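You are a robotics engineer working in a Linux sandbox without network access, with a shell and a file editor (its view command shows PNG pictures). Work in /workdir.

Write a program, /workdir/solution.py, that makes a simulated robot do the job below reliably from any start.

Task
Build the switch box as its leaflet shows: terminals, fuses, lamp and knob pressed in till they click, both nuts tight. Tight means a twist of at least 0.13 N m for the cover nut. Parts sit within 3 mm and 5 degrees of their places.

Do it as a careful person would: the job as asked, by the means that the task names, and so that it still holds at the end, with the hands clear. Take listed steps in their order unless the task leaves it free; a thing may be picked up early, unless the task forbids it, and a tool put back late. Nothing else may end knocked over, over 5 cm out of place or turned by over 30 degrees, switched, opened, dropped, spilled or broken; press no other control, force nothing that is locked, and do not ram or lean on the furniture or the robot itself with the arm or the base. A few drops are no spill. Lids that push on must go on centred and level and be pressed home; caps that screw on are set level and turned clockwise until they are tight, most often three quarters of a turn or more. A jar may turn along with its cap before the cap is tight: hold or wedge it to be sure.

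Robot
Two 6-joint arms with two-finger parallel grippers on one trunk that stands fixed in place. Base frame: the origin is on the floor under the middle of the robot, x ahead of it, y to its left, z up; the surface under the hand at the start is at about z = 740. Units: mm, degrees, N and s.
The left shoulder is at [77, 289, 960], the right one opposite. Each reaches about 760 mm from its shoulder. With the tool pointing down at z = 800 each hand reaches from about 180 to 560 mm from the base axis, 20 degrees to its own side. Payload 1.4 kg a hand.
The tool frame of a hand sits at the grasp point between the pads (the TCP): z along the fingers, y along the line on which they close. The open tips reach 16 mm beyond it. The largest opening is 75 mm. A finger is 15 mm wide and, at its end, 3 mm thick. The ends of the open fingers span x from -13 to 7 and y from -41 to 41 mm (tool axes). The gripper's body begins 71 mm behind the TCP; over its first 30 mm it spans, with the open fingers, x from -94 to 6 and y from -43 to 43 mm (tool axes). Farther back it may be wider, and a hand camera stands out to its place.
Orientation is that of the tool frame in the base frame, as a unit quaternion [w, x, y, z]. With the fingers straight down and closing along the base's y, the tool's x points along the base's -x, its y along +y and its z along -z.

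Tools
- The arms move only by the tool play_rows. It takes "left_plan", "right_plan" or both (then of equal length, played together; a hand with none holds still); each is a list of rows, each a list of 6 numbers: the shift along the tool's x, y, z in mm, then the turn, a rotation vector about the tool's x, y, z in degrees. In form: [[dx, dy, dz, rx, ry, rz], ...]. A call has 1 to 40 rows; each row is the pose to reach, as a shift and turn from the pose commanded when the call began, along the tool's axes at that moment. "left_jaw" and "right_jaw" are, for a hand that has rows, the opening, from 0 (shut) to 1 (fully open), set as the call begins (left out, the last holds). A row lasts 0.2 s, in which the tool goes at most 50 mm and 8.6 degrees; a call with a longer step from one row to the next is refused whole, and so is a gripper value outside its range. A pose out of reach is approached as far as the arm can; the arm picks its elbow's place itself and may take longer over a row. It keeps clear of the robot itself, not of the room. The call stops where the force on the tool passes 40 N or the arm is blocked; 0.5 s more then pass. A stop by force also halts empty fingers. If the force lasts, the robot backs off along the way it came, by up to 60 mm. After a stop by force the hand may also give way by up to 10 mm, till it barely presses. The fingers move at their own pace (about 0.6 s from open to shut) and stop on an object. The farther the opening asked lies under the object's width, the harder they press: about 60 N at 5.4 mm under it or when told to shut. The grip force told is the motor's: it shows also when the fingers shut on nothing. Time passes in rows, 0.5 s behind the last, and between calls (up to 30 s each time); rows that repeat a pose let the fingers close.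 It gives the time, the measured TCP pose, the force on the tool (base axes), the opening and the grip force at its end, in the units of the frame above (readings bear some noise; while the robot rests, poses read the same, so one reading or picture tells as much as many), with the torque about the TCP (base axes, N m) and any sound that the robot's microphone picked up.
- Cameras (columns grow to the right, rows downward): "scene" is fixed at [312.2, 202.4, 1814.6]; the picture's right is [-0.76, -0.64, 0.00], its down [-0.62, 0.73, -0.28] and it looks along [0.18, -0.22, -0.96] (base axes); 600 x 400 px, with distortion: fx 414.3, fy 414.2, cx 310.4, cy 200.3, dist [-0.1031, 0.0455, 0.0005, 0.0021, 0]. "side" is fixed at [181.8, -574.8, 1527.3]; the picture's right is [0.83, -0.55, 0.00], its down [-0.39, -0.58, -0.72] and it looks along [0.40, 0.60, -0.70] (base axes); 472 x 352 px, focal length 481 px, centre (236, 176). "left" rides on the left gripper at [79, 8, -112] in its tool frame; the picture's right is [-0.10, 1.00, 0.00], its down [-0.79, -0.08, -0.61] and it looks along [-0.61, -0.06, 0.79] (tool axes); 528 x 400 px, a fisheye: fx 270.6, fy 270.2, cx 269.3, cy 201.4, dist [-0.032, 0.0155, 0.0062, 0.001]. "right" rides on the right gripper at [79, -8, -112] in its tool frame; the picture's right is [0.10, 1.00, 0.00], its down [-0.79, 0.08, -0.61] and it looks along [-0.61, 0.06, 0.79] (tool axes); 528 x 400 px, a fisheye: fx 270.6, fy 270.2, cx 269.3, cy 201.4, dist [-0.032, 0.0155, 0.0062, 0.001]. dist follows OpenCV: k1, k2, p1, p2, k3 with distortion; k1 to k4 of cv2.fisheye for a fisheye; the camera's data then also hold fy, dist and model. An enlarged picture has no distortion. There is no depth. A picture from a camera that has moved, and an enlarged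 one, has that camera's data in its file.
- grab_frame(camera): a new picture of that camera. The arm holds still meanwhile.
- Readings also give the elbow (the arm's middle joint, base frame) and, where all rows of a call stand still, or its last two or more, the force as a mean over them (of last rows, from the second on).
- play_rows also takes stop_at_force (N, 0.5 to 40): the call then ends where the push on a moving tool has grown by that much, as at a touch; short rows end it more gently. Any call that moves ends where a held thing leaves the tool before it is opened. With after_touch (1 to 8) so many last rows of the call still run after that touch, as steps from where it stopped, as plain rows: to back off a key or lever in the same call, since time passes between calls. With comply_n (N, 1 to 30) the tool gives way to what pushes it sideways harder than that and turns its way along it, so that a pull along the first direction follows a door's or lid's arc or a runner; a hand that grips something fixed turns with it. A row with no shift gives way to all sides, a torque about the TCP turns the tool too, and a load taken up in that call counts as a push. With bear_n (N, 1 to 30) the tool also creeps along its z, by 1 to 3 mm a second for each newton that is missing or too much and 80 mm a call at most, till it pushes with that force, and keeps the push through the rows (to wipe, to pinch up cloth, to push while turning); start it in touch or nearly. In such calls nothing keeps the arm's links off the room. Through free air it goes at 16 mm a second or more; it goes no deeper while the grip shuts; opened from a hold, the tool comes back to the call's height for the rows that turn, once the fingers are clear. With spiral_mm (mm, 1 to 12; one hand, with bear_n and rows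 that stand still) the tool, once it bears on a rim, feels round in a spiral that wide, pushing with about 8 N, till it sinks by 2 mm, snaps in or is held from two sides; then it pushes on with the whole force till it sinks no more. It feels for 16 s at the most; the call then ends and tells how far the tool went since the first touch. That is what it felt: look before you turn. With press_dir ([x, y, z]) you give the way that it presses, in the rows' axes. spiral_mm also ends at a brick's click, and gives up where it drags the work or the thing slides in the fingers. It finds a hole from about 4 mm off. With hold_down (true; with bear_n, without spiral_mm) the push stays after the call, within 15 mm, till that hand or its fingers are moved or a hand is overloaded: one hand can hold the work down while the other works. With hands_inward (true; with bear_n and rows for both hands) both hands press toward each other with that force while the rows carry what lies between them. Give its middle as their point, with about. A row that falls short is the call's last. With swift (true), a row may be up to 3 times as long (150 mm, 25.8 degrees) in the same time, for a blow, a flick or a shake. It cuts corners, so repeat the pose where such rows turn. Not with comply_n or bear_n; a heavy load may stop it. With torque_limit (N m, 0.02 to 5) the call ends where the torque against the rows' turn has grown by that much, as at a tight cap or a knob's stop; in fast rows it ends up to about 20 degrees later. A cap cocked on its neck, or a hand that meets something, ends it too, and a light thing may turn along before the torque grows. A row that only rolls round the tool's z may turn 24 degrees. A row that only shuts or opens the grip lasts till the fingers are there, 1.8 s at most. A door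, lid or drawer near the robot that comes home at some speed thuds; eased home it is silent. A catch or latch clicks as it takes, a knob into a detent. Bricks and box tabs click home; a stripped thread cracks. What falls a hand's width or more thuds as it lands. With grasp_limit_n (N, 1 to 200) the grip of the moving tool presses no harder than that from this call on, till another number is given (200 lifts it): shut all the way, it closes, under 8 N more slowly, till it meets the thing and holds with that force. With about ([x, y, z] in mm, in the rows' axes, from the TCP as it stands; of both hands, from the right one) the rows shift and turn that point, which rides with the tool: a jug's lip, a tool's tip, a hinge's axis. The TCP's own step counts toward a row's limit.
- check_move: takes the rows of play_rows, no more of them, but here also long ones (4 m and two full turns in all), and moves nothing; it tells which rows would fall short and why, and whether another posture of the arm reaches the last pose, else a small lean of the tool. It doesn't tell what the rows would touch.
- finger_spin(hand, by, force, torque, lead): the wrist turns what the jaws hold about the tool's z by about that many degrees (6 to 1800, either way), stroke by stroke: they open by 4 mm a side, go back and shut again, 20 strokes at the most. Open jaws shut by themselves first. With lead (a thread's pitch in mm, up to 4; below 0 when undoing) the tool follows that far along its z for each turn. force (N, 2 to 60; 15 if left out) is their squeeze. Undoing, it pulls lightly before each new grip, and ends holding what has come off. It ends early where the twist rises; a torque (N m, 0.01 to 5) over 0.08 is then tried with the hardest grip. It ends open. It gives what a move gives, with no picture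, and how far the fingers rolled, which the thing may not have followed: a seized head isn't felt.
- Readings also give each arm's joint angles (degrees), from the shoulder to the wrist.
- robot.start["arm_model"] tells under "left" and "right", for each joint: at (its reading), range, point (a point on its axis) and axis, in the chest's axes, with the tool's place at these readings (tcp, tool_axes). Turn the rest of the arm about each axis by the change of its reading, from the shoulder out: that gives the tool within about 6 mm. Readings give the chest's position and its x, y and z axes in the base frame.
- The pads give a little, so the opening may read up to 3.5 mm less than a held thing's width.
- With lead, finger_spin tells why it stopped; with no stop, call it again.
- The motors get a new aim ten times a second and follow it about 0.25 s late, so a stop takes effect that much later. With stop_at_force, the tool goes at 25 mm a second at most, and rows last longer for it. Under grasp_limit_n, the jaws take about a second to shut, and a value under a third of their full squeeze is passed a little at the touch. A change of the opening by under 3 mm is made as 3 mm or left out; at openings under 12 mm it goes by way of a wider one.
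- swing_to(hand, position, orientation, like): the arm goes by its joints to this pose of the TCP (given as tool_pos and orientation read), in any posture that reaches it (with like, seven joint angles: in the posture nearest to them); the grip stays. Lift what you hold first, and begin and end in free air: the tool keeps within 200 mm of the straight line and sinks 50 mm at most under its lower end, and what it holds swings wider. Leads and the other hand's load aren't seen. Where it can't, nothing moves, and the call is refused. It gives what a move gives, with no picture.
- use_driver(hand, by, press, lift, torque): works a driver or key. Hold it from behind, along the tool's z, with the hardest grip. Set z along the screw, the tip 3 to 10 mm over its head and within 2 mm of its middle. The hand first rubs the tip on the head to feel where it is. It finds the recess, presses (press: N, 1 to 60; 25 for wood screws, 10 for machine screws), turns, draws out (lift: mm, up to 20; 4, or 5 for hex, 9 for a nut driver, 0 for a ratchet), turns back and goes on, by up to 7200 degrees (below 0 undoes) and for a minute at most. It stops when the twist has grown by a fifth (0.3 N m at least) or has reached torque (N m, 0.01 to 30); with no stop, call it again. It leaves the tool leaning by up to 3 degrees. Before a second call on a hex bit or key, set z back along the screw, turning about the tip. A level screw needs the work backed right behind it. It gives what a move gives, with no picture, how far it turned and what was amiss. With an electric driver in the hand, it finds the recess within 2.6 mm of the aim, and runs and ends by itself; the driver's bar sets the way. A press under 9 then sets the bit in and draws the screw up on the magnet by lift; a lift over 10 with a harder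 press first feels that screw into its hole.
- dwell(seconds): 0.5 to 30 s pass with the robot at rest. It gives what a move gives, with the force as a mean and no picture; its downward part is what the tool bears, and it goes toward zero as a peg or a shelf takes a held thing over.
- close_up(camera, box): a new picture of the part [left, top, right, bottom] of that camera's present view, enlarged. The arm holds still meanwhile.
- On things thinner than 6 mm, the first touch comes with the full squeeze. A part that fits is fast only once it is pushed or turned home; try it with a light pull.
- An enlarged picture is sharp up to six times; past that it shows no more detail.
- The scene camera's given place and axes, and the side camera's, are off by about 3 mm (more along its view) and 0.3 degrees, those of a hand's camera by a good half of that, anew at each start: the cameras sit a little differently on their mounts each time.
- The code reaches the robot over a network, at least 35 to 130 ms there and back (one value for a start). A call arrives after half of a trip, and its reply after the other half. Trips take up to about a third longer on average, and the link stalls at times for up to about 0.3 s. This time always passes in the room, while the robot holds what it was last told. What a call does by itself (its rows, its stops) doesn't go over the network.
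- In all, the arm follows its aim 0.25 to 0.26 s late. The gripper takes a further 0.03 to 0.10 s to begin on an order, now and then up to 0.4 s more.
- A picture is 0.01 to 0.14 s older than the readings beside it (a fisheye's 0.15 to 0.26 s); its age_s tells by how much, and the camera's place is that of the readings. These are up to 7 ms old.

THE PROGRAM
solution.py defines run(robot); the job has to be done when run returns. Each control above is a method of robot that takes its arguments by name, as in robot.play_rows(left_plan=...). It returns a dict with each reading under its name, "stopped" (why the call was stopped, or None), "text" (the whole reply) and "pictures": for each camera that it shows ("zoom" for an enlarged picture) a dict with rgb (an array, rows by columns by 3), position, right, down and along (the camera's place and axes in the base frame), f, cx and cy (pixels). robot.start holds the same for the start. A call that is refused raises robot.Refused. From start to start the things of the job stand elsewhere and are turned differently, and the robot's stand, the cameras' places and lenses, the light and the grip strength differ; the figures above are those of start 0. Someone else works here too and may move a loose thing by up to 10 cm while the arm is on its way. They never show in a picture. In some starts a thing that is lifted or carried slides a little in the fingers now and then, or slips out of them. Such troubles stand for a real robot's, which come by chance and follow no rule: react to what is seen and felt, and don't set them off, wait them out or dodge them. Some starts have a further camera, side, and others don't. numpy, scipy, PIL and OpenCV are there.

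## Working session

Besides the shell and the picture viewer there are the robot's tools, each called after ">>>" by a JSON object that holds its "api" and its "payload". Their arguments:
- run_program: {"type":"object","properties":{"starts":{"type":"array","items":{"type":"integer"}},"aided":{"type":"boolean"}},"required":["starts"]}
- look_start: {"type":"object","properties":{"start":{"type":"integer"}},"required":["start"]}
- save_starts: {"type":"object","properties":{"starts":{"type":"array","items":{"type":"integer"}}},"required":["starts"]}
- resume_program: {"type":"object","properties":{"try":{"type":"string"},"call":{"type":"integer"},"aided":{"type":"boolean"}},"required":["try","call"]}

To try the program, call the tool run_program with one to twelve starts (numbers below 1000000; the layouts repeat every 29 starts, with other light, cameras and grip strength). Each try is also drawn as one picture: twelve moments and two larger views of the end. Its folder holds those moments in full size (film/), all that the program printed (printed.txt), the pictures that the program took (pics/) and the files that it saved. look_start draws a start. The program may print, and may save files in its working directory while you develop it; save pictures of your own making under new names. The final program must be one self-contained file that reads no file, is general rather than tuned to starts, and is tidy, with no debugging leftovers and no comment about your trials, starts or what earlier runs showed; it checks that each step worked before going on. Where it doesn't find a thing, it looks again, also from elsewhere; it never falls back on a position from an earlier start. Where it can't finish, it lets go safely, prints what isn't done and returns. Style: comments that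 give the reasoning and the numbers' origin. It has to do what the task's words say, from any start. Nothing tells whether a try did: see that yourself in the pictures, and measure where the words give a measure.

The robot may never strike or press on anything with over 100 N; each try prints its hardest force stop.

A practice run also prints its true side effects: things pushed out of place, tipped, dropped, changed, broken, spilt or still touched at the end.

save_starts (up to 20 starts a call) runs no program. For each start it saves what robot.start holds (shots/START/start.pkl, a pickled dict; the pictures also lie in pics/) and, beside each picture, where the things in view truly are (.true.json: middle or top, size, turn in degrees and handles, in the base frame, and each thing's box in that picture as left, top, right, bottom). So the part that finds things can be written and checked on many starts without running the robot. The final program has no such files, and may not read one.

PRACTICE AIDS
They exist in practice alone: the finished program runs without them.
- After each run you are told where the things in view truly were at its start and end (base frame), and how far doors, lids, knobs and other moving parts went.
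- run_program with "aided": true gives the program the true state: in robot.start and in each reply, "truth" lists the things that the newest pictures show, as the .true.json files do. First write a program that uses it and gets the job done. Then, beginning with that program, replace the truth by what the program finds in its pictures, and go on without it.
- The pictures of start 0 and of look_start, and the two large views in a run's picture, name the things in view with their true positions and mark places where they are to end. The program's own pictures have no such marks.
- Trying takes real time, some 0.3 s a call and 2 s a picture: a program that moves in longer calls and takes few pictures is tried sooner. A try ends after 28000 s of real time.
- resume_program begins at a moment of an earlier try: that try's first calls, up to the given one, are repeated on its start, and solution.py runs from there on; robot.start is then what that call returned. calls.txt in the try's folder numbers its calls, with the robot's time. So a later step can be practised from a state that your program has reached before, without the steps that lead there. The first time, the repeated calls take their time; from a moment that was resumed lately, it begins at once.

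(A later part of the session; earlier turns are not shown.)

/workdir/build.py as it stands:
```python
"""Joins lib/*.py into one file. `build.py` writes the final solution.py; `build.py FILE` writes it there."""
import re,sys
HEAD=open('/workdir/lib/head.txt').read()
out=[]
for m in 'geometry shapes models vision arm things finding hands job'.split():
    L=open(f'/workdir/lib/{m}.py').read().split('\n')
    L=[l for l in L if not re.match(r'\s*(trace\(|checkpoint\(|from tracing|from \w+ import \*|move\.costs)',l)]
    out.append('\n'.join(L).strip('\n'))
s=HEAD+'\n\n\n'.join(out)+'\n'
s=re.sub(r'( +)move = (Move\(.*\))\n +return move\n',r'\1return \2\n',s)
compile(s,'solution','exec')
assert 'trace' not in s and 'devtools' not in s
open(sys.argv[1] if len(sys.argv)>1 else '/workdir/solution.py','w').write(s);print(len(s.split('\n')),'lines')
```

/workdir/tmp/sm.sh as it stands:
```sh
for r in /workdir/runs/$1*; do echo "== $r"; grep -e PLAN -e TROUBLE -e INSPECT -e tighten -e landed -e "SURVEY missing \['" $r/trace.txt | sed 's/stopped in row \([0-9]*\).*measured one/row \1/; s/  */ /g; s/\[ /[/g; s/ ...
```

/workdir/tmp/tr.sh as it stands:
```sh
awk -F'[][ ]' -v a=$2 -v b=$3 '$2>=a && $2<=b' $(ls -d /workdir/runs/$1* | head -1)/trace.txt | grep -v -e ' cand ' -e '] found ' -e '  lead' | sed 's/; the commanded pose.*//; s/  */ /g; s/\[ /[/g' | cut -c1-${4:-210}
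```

```bash
cd /workdir && cat tmp/p2.py | head -40; (OMP_NUM_THREADS=1 python3 tmp/p2.py $(seq 0 28) > tmp/p2_c13.txt 2>&1 &) ; OMP_NUM_THREADS=1 python3 tmp/f3.py 2>&1 | tail -40 | cut -c1-200
```

```text
"""Plans the whole job offline on the stored benches."""
import sys,time;sys.path.insert(0,'/workdir/lib')
from devtools import *
from job import *
import tracing
B=pickle.load(open('/workdir/tmp/benches.pkl','rb'))
def shove(self,part,a,b):
    d=(b-a)[:3,3];part.shoves+=1;part.T=shift(unit(d)*(norm(d)-45))@part.T
Hand.shove=shove;Hand.park=lambda s:0
class R(FakeRobot): Refused=KeyError
for i in [int(a) for a in sys.argv[1:] if a.isdigit()] or range(29):
    j=Job(R(i));b=j.bench
    if i in B: b.board,b.box,ps=B[i]
    else: tb=truth_bench(truth_of(i));b.board=b.box=tb.box;ps=[(p.name,p.T) for p in tb.parts]
    ps=list(ps)
    for p in b.parts:
        k=[n for n,(name,T) in enumerate(ps) if name==p.name][0];p.T=ps.pop(k)[1]
    out=[];tot=0;t0=time.time()
    for p,seat in j.steps:
        t=time.time()
        pl=None
        for _ in range(4):
            try: pl=j.plan(p.name,seat,[]);break
            except Mishap as e: out.append(f'  {e}')
        if not pl: continue
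        tot+=len(pl);worst=max(max(m.costs[0],m.costs[1]-(0 if not m.last else .6)) for m in pl)
        extra=''
        if seat.fastening=='thread': e=j.hands[pl[-1].arm].stroke_ends(seat,pl[-1]);extra=f' stroke {e[0]-e[1]:.0f}'
        if '-v' in sys.argv or len(pl)>3 or worst>0.9 or extra and e[0]-e[1]<100: out.append(f"   {p.name[:8]} {time.time()-t:.1f}s "+' | '.join(describe(m,b.box) for m in pl)+extra)
        q=pl[0].part;q.T=b.box@seat.T;q.seated=True
    print(i,'moves',tot,f'{time.time()-t0:.0f}s',*['\n'+o for o in out],flush=True)
```

```bash
cd /workdir && cat tmp/f3.py | head -50; sleep 240; grep -c moves tmp/p2_c13.txt
```

```text
import sys;sys.path.insert(0,'/workdir/tmp')
from bundle import *
from finding import *
import tracing,os
want=[int(a) for a in sys.argv[1:] if a.isdigit()];ims=[]
if os.path.exists('trace.txt'): os.remove('trace.txt')
tracing.S['on']=True
crops=[]
def crop(f,c,p,n):
    c=f.project(c);k=3;S=270
    v=View(dict(rgb=cv2.warpAffine(f.rgb,np.array([[k,0,S/2-k*c[0]],[0,k,S/2-k*c[1]]]),(S,S),flags=cv2.INTER_CUBIC),f=f.f*k,cx=(f.centre[0]-c[0])*k+S/2+.5,cy=(f.centre[1]-c[1])*k+S/2+.5),f.T)
    crops.extend([cv2.putText(draw(v,[],1,1.2),str(n),(3,18),0,.6,(255,255,255),1),draw(v,[(p.kind.shape,p.T)] if p.T is not None else [],1,1.2)])
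for n,(c,f),th in scenes():
    if want and n not in want: continue
    t0=time.time();tb=truth_bench(th);trace('SCENE',n)
    bc=locate(c,BOX,shift((520,20,752)),160);board=locate(f,GROUND,bc.T,20,8);dz=752-board.T[2,3];f.T=shift(Z*dz)@f.T;board.T=shift(Z*dz)@board.T;box=locate(f,BOX,board.T,10)
    parts=[Part(p.name,p.kind,p.tone) for p in tb.parts];b=Bench(parts,board.T,box.T)
    cov=locate(f,COVER.shape,b.at(*COVER_REST,15),20);b.cover.T=cov.T;t1=time.time()
    Finder(f,b,[p for p in parts if p.T is None]).find();miss=[p for p in parts if p.T is None]
    off=tb.box@inv(board.T);bad=[]
    for p in parts:
        if p.T is None:
            for t in th:
                if t['name']==p.name: crop(f,apply(inv(off),t['centre']),p,n)
        if p.T is None or p.kind is COVER: continue
        T=off@p.T;t=min([t for t in th if t['name']==p.name],key=lambda t:norm(t['centre']-T[:3,3]))
        d=T[:3,3]-t['centre'];dt=angle(T[:3,2],Z)-t['tilt']
        if norm(d)>3.5 or abs(dt)>7: bad.append(f"{p.name[:9]} d={d.round(0)} tilt {angle(T[:3,2],Z):.0f}/{t['tilt']}");crop(f,apply(inv(off),t['centre']),p,n)
    if bad or miss: print(n,f'{t1-t0:.1f}+{time.time()-t1:.1f}s',f'{dz:.1f} {bc.found:.2f} {box.found:.2f} {board.found:.2f} {cov.found:.2f}',untwist(inv(board.T)@box.T)[[0,1,5]].round(1),'MISSING '+str([p.name for p in miss]) if miss else '',bad,flush=True)
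    f.screens=[]
    if want: ims.append(draw(f,[(p.kind.shape,p.T) for p in parts if p.T is not None]+[(BOX,b.box),(FIXTURES,b.board),(GROUND,b.board)]))
if ims: sheet(ims,1)
if crops: sheet(crops[:36],6,'/workdir/tmp/c.png')
24
```

```bash
cd /workdir && sleep 75; grep moves tmp/p2_c13.txt | awk '{printf "%s:%s ",$1,$3}'; echo; grep moves tmp/p2_new.txt | awk '{printf "%s:%s ",$1,$3}'; echo; grep -v -e "^[0-9]" tmp/p2_c13.txt | grep -E -e "\([0-9.]+,([2-9]|1\.[5-9])" -e "\(([1-9])" -e "^  [a-z]" -e stroke | cut -c1-220
```

```text
0:18 1:18 2:20 3:15 4:19 5:18 6:18 7:19 8:19 9:20 10:21 11:17 12:19 13:19 14:19 15:17 16:19 17:23 18:19 19:19 20:21 21:18 22:16 23:18 24:19 25:21 26:18 27:22 
0:17 1:18 2:20 3:15 4:18 5:18 6:18 7:19 8:19 9:20 10:21 11:17 12:19 13:19 14:19 15:16 16:18 17:23 18:19 19:18 20:20 21:18 22:16 23:18 24:18 25:21 26:17 27:22 28:19 
   green te 2.4s r w40 d1.5 CD50>BD40 (1.0,0.0)@-91,110,14 | r w40 d7.0 BD10>BD10 (0.0,0.0)
   cable gr 0.7s l w13 d1.5 CD40>CD40 (5.4,0.1)
   blue ter 2.2s r w40 d1.5 CD45>BD45 (1.0,0.0)@-131,-69,14 | l w40 d1.5 CD40>CD40 (0.0,0.1) 
   grey ter 2.0s r w40 d1.5 CD45>BD45 (1.1,0.0)@-131,-69,14 | l w40 d1.5 CD25>CD25 (0.0,0.4)
  the grey terminal had to be shoved into the open
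   cover nu 1.5s l w21 d7.0 BD0>BD0 (0.0,0.0)@-130,190,11 | l w21 d1.5 BD35>CD55 (0.0,0.5) stroke 96
  the grey terminal had to be shoved into the open
  the grey terminal had to be shoved into the open 
   fuse car 0.9s r w42 d1.5 CD40>CD40 (1.0,0.0)@-130,-211,9 | r w42 d1.5 BD35>CD55 (0.0,1.5)
   fuse car 1.5s r w42 d4.0 CD0>CD0 (0.0,0.0)@-130,-290,9 | r w42 d1.5 BD35>CD55 (0.0,1.5)
   fuse car 1.1s r w18 d1.5 CD35>CD35 (0.0,0.0)@-130,-290,9 | r w42 d1.5 BD35>CD55 (0.0,1.7)
   grey ter 3.9s r w40 d1.5 CD35>CD35 (0.1,0.1)@-130,50,7 | r w40 d1.5 BD35>CD55 (0.0,0.0)@-130,50,14 | r w40 d7.0 CD25>CD25 (0.0,1.5)
   cover nu 1.4s r w21 d1.5 CD35>CD35 (0.0,0.5) stroke 96
  the grey terminal had to be shoved into the open 
   fuse car 1.5s r w18 d1.5 CD35>CD35 (1.1,0.0)@-70,-169,9 | r w42 d1.5 CD50>BD40 (0.0,0.1)@35,-234,16 | r w18 d1.5 CD30>CD30 (0.0,0.3)
```

```bash
cd /workdir && cp exp/dev.py solution.py && python3 build.py tmp/b.py && python3 -m pyflakes tmp/b.py 2>&1 | head
```

```text
2389 lines
python3.13: No module named pyflakes
```

>>> {"api": "run_program", "payload": {"starts": [118,128,131,134,135]}}

```text
start 118: the program ran to its end; ended at 1270 s after 692 calls; force stops 0; side effects: none; picture: runs/044_start118/film.png
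truly, at the start (base frame, mm): cable grommet middle [394.0, -19.0, 765.0], turned 154.0 degrees; cable grommet middle [345.0, -109.0, 758.0], turned -95.0 degrees; cover panel middle [606.0, 145.0, 776.0], turned -90.0 degrees; grey terminal middle [421.0, -334.0, 759.0], turned 127.0 degrees; blue terminal middle [480.0, -244.0, 759.0], turned -5.0 degrees; green terminal middle [396.0, -263.0, 759.0], turned -87.0 degrees; fuse carrier middle [538.0, -283.0, 761.0], turned 79.0 degrees; cover nut middle [431.0, 230.0, 759.0], turned 105.0 degrees; fuse carrier middle [604.0, -318.0, 761.0], turned -141.0 degrees; cover nut middle [491.0, -315.0, 759.0], turned 90.0 degrees; pilot lamp middle [556.0, -375.0, 768.0], turned 90.0 degrees; fluted knob middle [362.0, -302.0, 760.0], turned 64.0 degrees; switch box middle [521.0, -80.0, 781.0], turned -90.0 degrees; assembly board middle [521.0, -80.0, 752.0], turned -90.0 degrees
truly, at the end (base frame, mm): cable grommet middle [394.0, -19.0, 765.0], turned 154.0 degrees; cable grommet middle [345.0, -109.0, 758.0], turned -95.0 degrees; cover panel middle [606.0, 145.0, 776.0], turned -90.0 degrees; grey terminal middle [529.0, -29.0, 774.0], turned -91.0 degrees; blue terminal middle [536.0, -47.0, 771.0], turned 90.0 degrees; green terminal middle [536.0, -64.0, 771.0], turned -89.0 degrees; fuse carrier middle [538.0, -283.0, 761.0], turned 78.0 degrees; cover nut middle [431.0, 230.0, 759.0], turned 105.0 degrees; fuse carrier middle [604.0, -318.0, 761.0], turned -141.0 degrees; cover nut middle [491.0, -315.0, 759.0], turned 90.0 degrees; pilot lamp middle [556.0, -375.0, 768.0], turned 90.0 degrees; fluted knob middle [362.0, -302.0, 760.0], turned 64.0 degrees; folded work shirt middle [490.0, 446.0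, 769.0], turned -89.0 degrees; folded work shirt middle [507.0, 451.0, 749.0], turned -91.0 degrees
grey terminal: the grey terminal is not on its seat
grey terminal: the grey terminal is not where it was
grey terminal: no grey terminal is to be seen
grey terminal: no grey terminal is to be seen
grey terminal: no grey terminal is to be seen
grey terminal: no grey terminal is to be seen
grey terminal: no grey terminal is to be seen
grey terminal: no grey terminal is to be seen
grey terminal: no grey terminal is to be seen
grey terminal: no grey terminal is to be seen
grey terminal: no grey terminal is to be seen
grey terminal: no grey terminal is to be seen
Not done: grey terminal, fuse carrier, fuse carrier, cable grommet, cable grommet, cover panel, cover nut, cover nut, fluted knob, pilot lamp

start 128: the program ran to its end; ended at 1388 s after 693 calls; force stops 0; side effects: none; picture: runs/044_start128/film.png
truly, at the start (base frame, mm): cable grommet middle [634.0, -111.0, 765.0], turned 175.0 degrees; cable grommet middle [344.0, -28.0, 758.0], turned -91.0 degrees; cover panel middle [606.0, 145.0, 776.0], turned -90.0 degrees; grey terminal middle [611.0, -376.0, 759.0], turned 9.0 degrees; blue terminal middle [498.0, -232.0, 759.0], turned 37.0 degrees; green terminal middle [422.0, -228.0, 759.0], turned 179.0 degrees; fuse carrier middle [556.0, -255.0, 768.0], turned -90.0 degrees; cover nut middle [487.0, 184.0, 759.0], turned 156.0 degrees; fuse carrier middle [556.0, -315.0, 768.0], turned -90.0 degrees; cover nut middle [439.0, -281.0, 759.0], turned -163.0 degrees; pilot lamp middle [556.0, -375.0, 768.0], turned 90.0 degrees; fluted knob middle [351.0, -277.0, 754.0], turned -164.0 degrees; switch box middle [521.0, -80.0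, 781.0], turned -90.0 degrees; assembly board middle [521.0, -80.0, 752.0], turned -90.0 degrees
truly, at the end (base frame, mm): cable grommet middle [493.0, -169.0, 781.0], turned 90.0 degrees; cable grommet middle [492.0, 12.0, 781.0], turned 90.0 degrees; cover panel middle [523.0, -78.0, 806.0], turned -90.0 degrees; grey terminal middle [538.0, -28.0, 771.0], turned -89.0 degrees; blue terminal middle [539.0, -45.0, 771.0], turned 90.0 degrees; green terminal middle [539.0, -62.0, 771.0], turned -89.0 degrees; fuse carrier middle [538.0, -94.0, 774.0], turned -90.0 degrees; cover nut middle [522.0, -2.0, 803.0], turned 129.0 degrees; fuse carrier middle [538.0, -124.0, 774.0], turned -90.0 degrees; cover nut middle [523.0, -154.0, 803.0], turned 129.0 degrees; pilot lamp middle [487.0, -118.0, 796.0], turned -96.0 degrees; fluted knob middle [487.0, -38.0, 804.0], turned 0.0 degrees; folded work shirt middle [490.0, 446.0, 769.0], turned -89.0 degrees; folded work shirt middle [507.0, 451.0, 749.0], turned -91.0 degrees
The switch box is built.

start 131: the program ran to its end; ended at 1480 s after 726 calls; force stops 0; side effects: none; picture: runs/044_start131/film.png
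truly, at the start (base frame, mm): cable grommet middle [382.0, 218.0, 765.0], turned 14.0 degrees; cable grommet middle [410.0, -60.0, 765.0], turned -151.0 degrees; cover panel middle [606.0, 245.0, 776.0], turned -90.0 degrees; grey terminal middle [356.0, -254.0, 757.0], turned 180.0 degrees; blue terminal middle [375.0, -197.0, 759.0], turned 69.0 degrees; green terminal middle [345.0, -129.0, 754.0], turned -180.0 degrees; fuse carrier middle [604.0, -134.0, 761.0], turned 88.0 degrees; cover nut middle [448.0, 295.0, 759.0], turned 179.0 degrees; fuse carrier middle [556.0, -215.0, 768.0], turned -90.0 degrees; cover nut middle [325.0, -214.0, 747.0], turned -152.0 degrees; pilot lamp middle [556.0, -275.0, 768.0], turned 90.0 degrees; fluted knob middle [489.0, -200.0, 760.0], turned -165.0 degrees; switch box middle [521.0, 20.0, 781.0], turned -90.0 degrees; assembly board middle [521.0, 20.0, 752.0], turned -90.0 degrees
truly, at the end (base frame, mm): cable grommet middle [490.0, 110.0, 781.0], turned 89.0 degrees; cable grommet middle [487.0, -70.0, 781.0], turned -91.0 degrees; cover panel middle [518.0, 19.0, 806.0], turned -91.0 degrees; grey terminal middle [535.0, 69.0, 771.0], turned 89.0 degrees; blue terminal middle [535.0, 52.0, 771.0], turned -91.0 degrees; green terminal middle [535.0, 35.0, 771.0], turned 89.0 degrees; fuse carrier middle [534.0, 3.0, 774.0], turned -91.0 degrees; cover nut middle [520.0, 95.0, 803.0], turned -113.0 degrees; fuse carrier middle [533.0, -27.0, 774.0], turned -91.0 degrees; cover nut middle [517.0, -57.0, 803.0], turned 171.0 degrees; pilot lamp middle [481.0, -21.0, 796.0], turned -99.0 degrees; fluted knob middle [483.0, 60.0, 804.0], turned -32.0 degrees; ear defenders middle [100.0, -850.0, 1001.0], turned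 170.0 degrees; safety goggles middle [-100.0, -750.0, 997.0], turned -170.0 degrees; folded work shirt middle [490.0, 546.0, 769.0], turned -89.0 degrees; top tool cabinet drawer middle [-100.0, -717.0, 872.0], slid to 0.0 (shut 0.0, open 375.0)
truly, parts that move: top tool cabinet drawer slides from 0 (shut) to 375 (open) mm: 0 at the start, 0 to 0 on the way, 0 at the end
grey terminal: the grey terminal does not sit in the fingers as it should
grey terminal: the fingers meet something at the grey terminal
grey terminal: the fingers meet something at the grey terminal
grey terminal: the grey terminal had to be shoved into the open
The switch box is built.

start 134: the program ran to its end; ended at 1366 s after 677 calls; force stops 0; side effects: none; picture: runs/044_start134/film.png
truly, at the start (base frame, mm): cable grommet middle [466.0, 232.0, 765.0], turned 90.0 degrees; cable grommet middle [401.0, 62.0, 765.0], turned 119.0 degrees; cover panel middle [606.0, 345.0, 776.0], turned -90.0 degrees; grey terminal middle [638.0, -206.0, 759.0], turned -97.0 degrees; blue terminal middle [341.0, -43.0, 747.0], turned 163.0 degrees; green terminal middle [353.0, -118.0, 756.0], turned 180.0 degrees; fuse carrier middle [605.0, -104.0, 761.0], turned -66.0 degrees; cover nut middle [391.0, 408.0, 759.0], turned 151.0 degrees; fuse carrier middle [422.0, -74.0, 761.0], turned -9.0 degrees; cover nut middle [491.0, -115.0, 759.0], turned 90.0 degrees; pilot lamp middle [556.0, -175.0, 768.0], turned 90.0 degrees; fluted knob middle [488.0, -50.0, 760.0], turned 90.0 degrees; switch box middle [521.0, 120.0, 781.0], turned -90.0 degrees; assembly board middle [521.0, 120.0, 752.0], turned -90.0 degrees
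truly, at the end (base frame, mm): cable grommet middle [491.0, 210.0, 781.0], turned 91.0 degrees; cable grommet middle [496.0, 29.0, 781.0], turned 91.0 degrees; cover panel middle [523.0, 120.0, 806.0], turned -89.0 degrees; grey terminal middle [538.0, 171.0, 771.0], turned 91.0 degrees; blue terminal middle [539.0, 154.0, 771.0], turned -89.0 degrees; green terminal middle [539.0, 137.0, 771.0], turned -89.0 degrees; fuse carrier middle [540.0, 75.0, 774.0], turned -89.0 degrees; cover nut middle [521.0, 196.0, 803.0], turned -158.0 degrees; fuse carrier middle [539.0, 105.0, 774.0], turned -89.0 degrees; cover nut middle [525.0, 44.0, 803.0], turned 113.0 degrees; pilot lamp middle [488.0, 79.0, 796.0], turned 40.0 degrees; fluted knob middle [486.0, 159.0, 804.0], turned -179.0 degrees; ear defenders middle [100.0, -750.0, 1001.0], turned 170.0 degrees; safety goggles middle [-100.0, -650.0, 997.0], turned -170.0 degrees; top tool cabinet drawer middle [-100.0, -617.0, 872.0], slid to 0.0 (shut 0.0, open 375.0); second tool cabinet drawer middle [-100.0, -617.0, 779.0], slid to 0.0 (shut 0.0, open 375.0)
truly, parts that move: top tool cabinet drawer slides from 0 (shut) to 375 (open) mm: 0 at the start, 0 to 0 on the way, 0 at the end; second tool cabinet drawer slides from 0 (shut) to 375 (open) mm: 0 at the start, 0 to 0 on the way, 0 at the end
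blue terminal: the fingers meet something at the blue terminal
The switch box is built.

start 135: the program ran to its end; ended at 1350 s after 655 calls; force stops 1, the hardest at 40 N; side effects: none; picture: runs/044_start135/film.png
truly, at the start (base frame, mm): cable grommet middle [465.0, 306.0, 765.0], turned 140.0 degrees; cable grommet middle [423.0, 7.0, 765.0], turned 14.0 degrees; cover panel middle [606.0, 295.0, 776.0], turned -90.0 degrees; grey terminal middle [602.0, -231.0, 759.0], turned 109.0 degrees; blue terminal middle [506.0, -172.0, 759.0], turned 24.0 degrees; green terminal middle [605.0, -82.0, 759.0], turned -16.0 degrees; fuse carrier middle [404.0, -161.0, 761.0], turned 165.0 degrees; cover nut middle [399.0, 337.0, 759.0], turned -19.0 degrees; fuse carrier middle [340.0, -166.0, 755.0], turned -180.0 degrees; cover nut middle [427.0, -102.0, 759.0], turned -84.0 degrees; pilot lamp middle [556.0, -225.0, 768.0], turned 90.0 degrees; fluted knob middle [488.0, -100.0, 760.0], turned 90.0 degrees; switch box middle [521.0, 70.0, 781.0], turned -90.0 degrees; assembly board middle [521.0, 70.0, 752.0], turned -90.0 degrees; ear defenders middle [100.0, -800.0, 1001.0], turned 170.0 degrees; top tool cabinet drawer middle [-100.0, -667.0, 872.0], slid to 0.0 (shut 0.0, open 375.0)
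truly, at the end (base frame, mm): cable grommet middle [490.0, 163.0, 781.0], turned 90.0 degrees; cable grommet middle [490.0, -18.0, 781.0], turned -90.0 degrees; cover panel middle [519.0, 73.0, 806.0], turned -90.0 degrees; grey terminal middle [536.0, 123.0, 771.0], turned 89.0 degrees; blue terminal middle [536.0, 106.0, 771.0], turned 90.0 degrees; green terminal middle [536.0, 89.0, 771.0], turned 90.0 degrees; fuse carrier middle [536.0, 57.0, 774.0], turned -90.0 degrees; cover nut middle [520.0, 149.0, 803.0], turned 16.0 degrees; fuse carrier middle [535.0, 27.0, 774.0], turned -90.0 degrees; cover nut middle [520.0, -3.0, 803.0], turned -179.0 degrees; pilot lamp middle [483.0, 33.0, 796.0], turned 120.0 degrees; fluted knob middle [484.0, 113.0, 804.0], turned -165.0 degrees; ear defenders middle [100.0, -800.0, 1001.0], turned 170.0 degrees; safety goggles middle [-100.0, -700.0, 997.0], turned -170.0 degrees; top tool cabinet drawer middle [-100.0, -667.0, 872.0], slid to 0.0 (shut 0.0, open 375.0); folded work shirt middle [489.0, 596.0, 769.0], turned -89.0 degrees
truly, parts that move: top tool cabinet drawer slides from 0 (shut) to 375 (open) mm: 0 at the start, 0 to 0 on the way, 0 at the end; second tool cabinet drawer slides from 0 (shut) to 375 (open) mm: 0 at the start, 0 to 0 on the way, 0 at the end
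The switch box is built.
```

```bash
cd /workdir; bash tmp/sm.sh 044_start118 200 | grep -v SURVEY | head -24; n=$(grep -m1 "TROUBLE" runs/044_start118/trace.txt | sed 's/^\[\([0-9]*\).*/\1/'); bash tmp/tr.sh 044_start118 $((n-32)) $n 230 | grep -v -e " trim " | cut -c1-230
```

```text
== /workdir/runs/044_start118
54 PLAN green terminal 3.79 ['r w40 d1.5 CD15>CD15 (0.0,0.0)@-130,170,7', 'l w40 d1.5 BD35>CD55 (0.0,0.0)@-130,250,14', 'r w40 d7.0 CD35>CD35 (0.0,0.1)'] 
104 landed [0. 0. 0.] [0.69 0.71 -6.38 -0.95 0.09 -0.74]
112 INSPECT green terminal [-0.06 -0.34 0.36 0.01 0.17 0.15] 0.83 
112 PLAN blue terminal 4.74 ['r w40 d4.0 CD0>CD0 (0.0,0.0)@-111,-70,7', 'r w40 d1.5 BD35>CD55 (0.0,0.0)@-131,250,14', 'l w40 d4.0 CD45>CD45 (0.0,1.1)'] 
162 landed [0. 0. 0.] [0.87 -0.98 -8.16 0.37 0.6 0.15]
171 INSPECT blue terminal [0.05 -0.04 0.51 -0.13 -0.16 0.11] 0.94 
171 PLAN grey terminal 6.86 ['r w40 d1.5 CD45>BD45 (0.2,0.0)@-113,-69,14', 'r w40 d7.0 CD40>CD40 (0.0,4.3)'] 
205 landed [0. 0. 0.] [0.36 0.38 -8.42 -1.42 0.31 -0.72]
221 INSPECT grey terminal [-0.01 0.04 -2.93 0.04 0.18 0.74] 0.16 
225 INSPECT grey terminal [-0.07 0.1 5.69 -0.16 0.02 0.98] 0.20 
227 INSPECT grey terminal [-0.09 0.12 5.71 -0.22 0.01 1.4 ] 0.19 
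227 TROUBLE grey terminal the grey terminal is not on its seat 
261 PLAN grey terminal inf [] 
261 PLAN shove grey terminal left [707.2 114.8 768.35] [707.2 212.8 768.35] [0.6 -0.13 -0.79] [-0.77 0.16 -0.62] 
265 TROUBLE grey terminal the grey terminal is not where it was 
313 TROUBLE grey terminal no grey terminal is to be seen 
355 TROUBLE grey terminal no grey terminal is to be seen 
397 TROUBLE grey terminal no grey terminal is to be seen 
439 TROUBLE grey terminal no grey terminal is to be seen 
481 TROUBLE grey terminal no grey terminal is to be seen 
523 TROUBLE grey terminal no grey terminal is to be seen 
565 TROUBLE grey terminal no grey terminal is to be seen 
607 TROUBLE grey terminal no grey terminal is to be seen 
[195 543s] play r 32 [22.8 57.88 53.71 49.92 33.3 64.3 ] [-0.25 1.71 -1.83 0.78 0.68 0.19] [-7.9 -2.3 -1.3] 38.90 
[196 545s] grip grey terminal 38.90 169 0.86 1.51 [0.04 -0.07 2.14 0.06 -1.49 0.05] #39
[197 546s] learn right 1 699 0.85 9.54 [-2.09 1.18 -0.15 0.06 0.1 0.09] #40
[197 546s] box [2.67 -0.69 -0. -0. 0. -0.04] 
[198 551s] play r 11 [23.47 64.59 49.37 51.47 31.99 63.91] [0.25 1.48 -1.44 0.16 -0.81 -0.2 ] [-8.1 -2.7 0.5] 38.90 
[199 552s] learn right 1 701 0.77 2.29 [0.19 0.76 0.28 0.02 0.03 0.02] #41
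[199 552s] box [2.77 -0.5 -0. -0. 0. -0.04] 
[200 553s] grip grey terminal 38.90 61 0.96 0.15 [-0.05 -0.01 0.07 -0.04 -0.58 0.01] #42
[200 553s] settle 0 [4.11 4.66 -0.51 -0.64 -0.47 0.29] 
[201 557s] play r 3 [23.48 64.58 49.87 50.67 32.19 64.11] [-0.03 1.36 -0.66 -0.54 0.91 0.53] [-1.7 -1.5 1.1] 38.90 
[201 557s] settle 1 [1.27 2.55 -0.1 -0.9 -0.1 0.12] 
[202 559s] play r 3 [23.4 64.54 49.91 50.59 32.6 65. ] [0.05 -0.13 -0.21 0.02 0.65 0.82] [3.8 0.8 -0.2] 38.90 
[202 559s] settle 2 [0.71 0.76 -0.3 -1.19 0.29 -0.54] 
[203 561s] play r 3 [23.37 64.57 49.88 50.59 32.59 65.1 ] [0.01 -0.19 -0.13 -0.07 0.03 0.59] [1.5 1.3 -0.3] 38.90 
[203 561s] settle 3 [0.43 0.75 -0.29 -1.19 0.35 -0.61] 
[204 562s] play r 3 [23.37 64.65 49.71 50.68 32.58 65.1 ] [-0.02 -0.25 0. -0.16 0.03 0.54] [-1.5 0.1 -0.4] 38.90 
[204 562s] settle 4 [0.43 0.8 -0.18 -1.17 0.3 -0.6 ] 
[205 565s] play r 5 [23.37 65.1 49.78 50.67 32.62 65.1 ] [-0.02 1.88 -0.23 -0.06 -0.01 0. ] [-4. -1.1 1.1] 38.90 
[205 565s] landed [0. 0. 0.] [0.36 0.38 -8.42 -1.42 0.31 -0.72] [-4. -1.1 1.1] [23.37 65.1 49.78 50.67 32.62 65.1 ] 
[206 569s] play r 4 [23.62 65.72 49.02 51.01 32.4 64.6 ] [0.21 2.18 -0.79 1.21 -1.93 -0.5 ] [-7.4 -2. 3.1] 38.90 
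[206 569s] press 2 [1.25 -0.33 -5.53 -1.16 -0.18 -0.45] [-7.4 -2. 3.1] [] 
[207 573s] play r 4 [23.81 65.67 49.4 50.91 31.81 64.6 ] [0.15 5.01 0.61 1.72 -3.38 -0.55] [-4. -1. 9.7] 38.90 
[207 573s] press 8 [2.02 0.09 -3.82 -0.59 -0.1 -0.47] [-4. -1. 9.7] [] 
[208 577s] play r 5 [23.82 65.89 48.99 51.19 31.81 64.6 ] [0.13 4.78 1.02 1.44 -3.38 -0.56] [-6.3 -3.5 11.3] 38.90 
[208 577s] press 14 [2.44 0.09 -3.2 -0.52 -0.27 -0.49] [-6.3 -3.5 11.3] [] 
[209 583s] play r 7 [23.89 66.24 48.23 51.81 31.69 64.6 ] [0.07 4.44 1.78 0.82 -3.27 -0.55] [-1.3 -1.8 13.1] 38.90 
[209 583s] press 20 [2.56 -0.11 -3.14 -0.34 -0.44 -0.51] [-1.3 -1.8 13.1] [] 
[210 588s] play r 9 [23.81 66.39 47.8 52. 32. 64.7 ] [0.15 4.29 2.21 0.63 -3.58 -0.65] [4.3 0.2 4.6] 38.90 stopped in row 7 (right hand): the arm was blocked (hand on something outside)
[210 588s] press 25 BLOCKED [] 
[211 592s] play r 4 [23.84 66.04 48.68 51.56 31.7 64.71] [0.04 4.64 1.31 0.99 -3.19 -0.64] [2. -0.3 14.5] 38.90 
[211 592s] press 8 [2.88 0.07 -2.09 -0.34 -0.41 -0.58] [2. -0.3 14.5] [] 
[212 596s] play r 9 [23.81 65.66 49.67 50.59 31.81 65. ] [0.06 5.02 0.32 1.96 -3.3 -0.93] [1.1 -1.2 6. ] 38.90 stopped in row 5 (right hand): the arm was blocked (hand on something outside)
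[212 596s] press 30 BLOCKED [] 
[213 600s] play r 4 [23.92 65.64 49.58 50.75 31.7 64.91] [-0.04 4.87 0.55 1.87 -3.18 -0.83] [-3.5 -2.3 11.8] 38.90 
[213 600s] press 8 [2.84 -0.21 -1.68 -0.43 -0.04 -0.77] [-3.5 -2.3 11.8] [] 
[214 604s] play r 11 [23.85 64.83 51.55 49.04 31.79 65.19] [0.03 5.69 -1.42 3.58 -3.27 -1.12] [-1.9 -2.8 3.8] 38.90 stopped in row 5 (right hand): the arm was blocked (hand on something outside)
[214 604s] press 35 BLOCKED [] 
[215 607s] play r 2 [23.87 64.68 51.28 48.98 31.99 65.2 ] [-0.03 -0.02 0.1 -0.01 -0.18 -0.01] [-2. -1.8 0.7] 38.90 
[216 612s] play r 6 [24.13 66.68 45.89 54.5 31.01 64.3 ] [-0.3 -0.28 0.87 -1.95 -0.49 -0.67] [-8.8 -2.8 -0.5] 38.90 
[216 612s] backed off 8.11 [-8.8 -2.8 -0.5] [] 
[217 615s] play r 2 [24.21 66.61 46. 54.89 31.1 64.3 ] [-0.1 -0.1 -0.27 -0.45 -0.06 -0. ] [-6.2 -1.3 0.4] 38.90 
[218 618s] play r 1 [24.24 66.57 46.09 55.21 31.12 64.4 ] [-0.13 -0.06 -0.36 -0.77 -0.08 -0.1 ] [-2.9 -1.1 0.5] 54.00 
[219 622s] play r 11 [24.02 62.05 46.03 60.91 31.1 64.5 ] [-0.31 -3.78 2.11 -2.74 0.97 -0.2 ] [0.4 -0.8 -2.4] 54.00 
[220 623s] learn right 3 791 0.84 1.61 [-1.31 0.88 -0.38 0.05 0.01 0.55] #43
[220 623s] box [1.54 0.29 -0. 0. -0. 0.5 ] 
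[221 624s] refit grey terminal 73 0.16 5.82 [549.53 -34.77 767.67] [0.01 -0.04 -2.93] [-0.04 -0.18 0.74] [-14.42 -11.01 -10.59 -10.52 -14.3 -9.93 -9.75 -9.76] #44
[221 624s] INSPECT grey terminal [-0.01 0.04 -2.93 0.04 0.18 0.74] 0.16 
[223 628s] play r 20 [31.58 52.19 53.29 57.09 -7.41 -8.4 ] [0.38 -2.12 1.18 -0.7 -0.37 -0.51] [3.5 2.8 0.1] 54.00 
[224 629s] learn right 1 1332 0.83 4.28 [-1.29 -0.51 0.25 -0.01 0.01 -0.18] #45
[224 629s] box [1.35 0.22 -0. 0. -0. 0.42] 
[225 631s] refit grey terminal 166 0.20 0.94 [549.47 -34.92 776.29] [0.08 -0.1 5.69] [0.16 -0.02 0.98] [-25.61 -22.89 -25.16 -21.16 -17.13 -19.26 -21.83 -17.64] #46
[225 631s] INSPECT grey terminal [-0.07 0.1 5.69 -0.16 0.02 0.98] 0.20 
[226 632s] learn right 1 1330 0.83 0.05 [-0.01 -0.03 0.01 0. -0.01 -0.02] #47
[226 632s] box [1.34 0.21 -0. 0. -0. 0.4 ] 
[227 633s] refit grey terminal 166 0.19 1.50 [549.49 -34.96 776.31] [0.09 -0.11 5.71] [0.22 -0. 1.4 ] [-25.78 -24.64 -31.26 -19.73 -17.64 -25.72 -23.74 -20.24] #48
[227 633s] INSPECT grey terminal [-0.09 0.12 5.71 -0.22 0.01 1.4 ] 0.19 
[227 633s] TROUBLE grey terminal the grey terminal is not on its seat 
```

```bash
cd /workdir && ls && wc -l lib/*.py
```

```text
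build.py
exp
good
lib
lib_ctx10
lib_ctx11
lib_ctx12
lib_ctx13
lib_ctx4
lib_ctx5
lib_ctx7
lib_ctx9
pics
runs
shots
solution.py
src
start0
tmp
trace.txt
   280 lib/arm.py
    46 lib/devtools.py
   210 lib/finding.py
   182 lib/geometry.py
   551 lib/hands.py
   219 lib/job.py
   217 lib/models.py
   136 lib/shapes.py
   406 lib/things.py
    55 lib/tracing.py
   215 lib/vision.py
  2517 total
```

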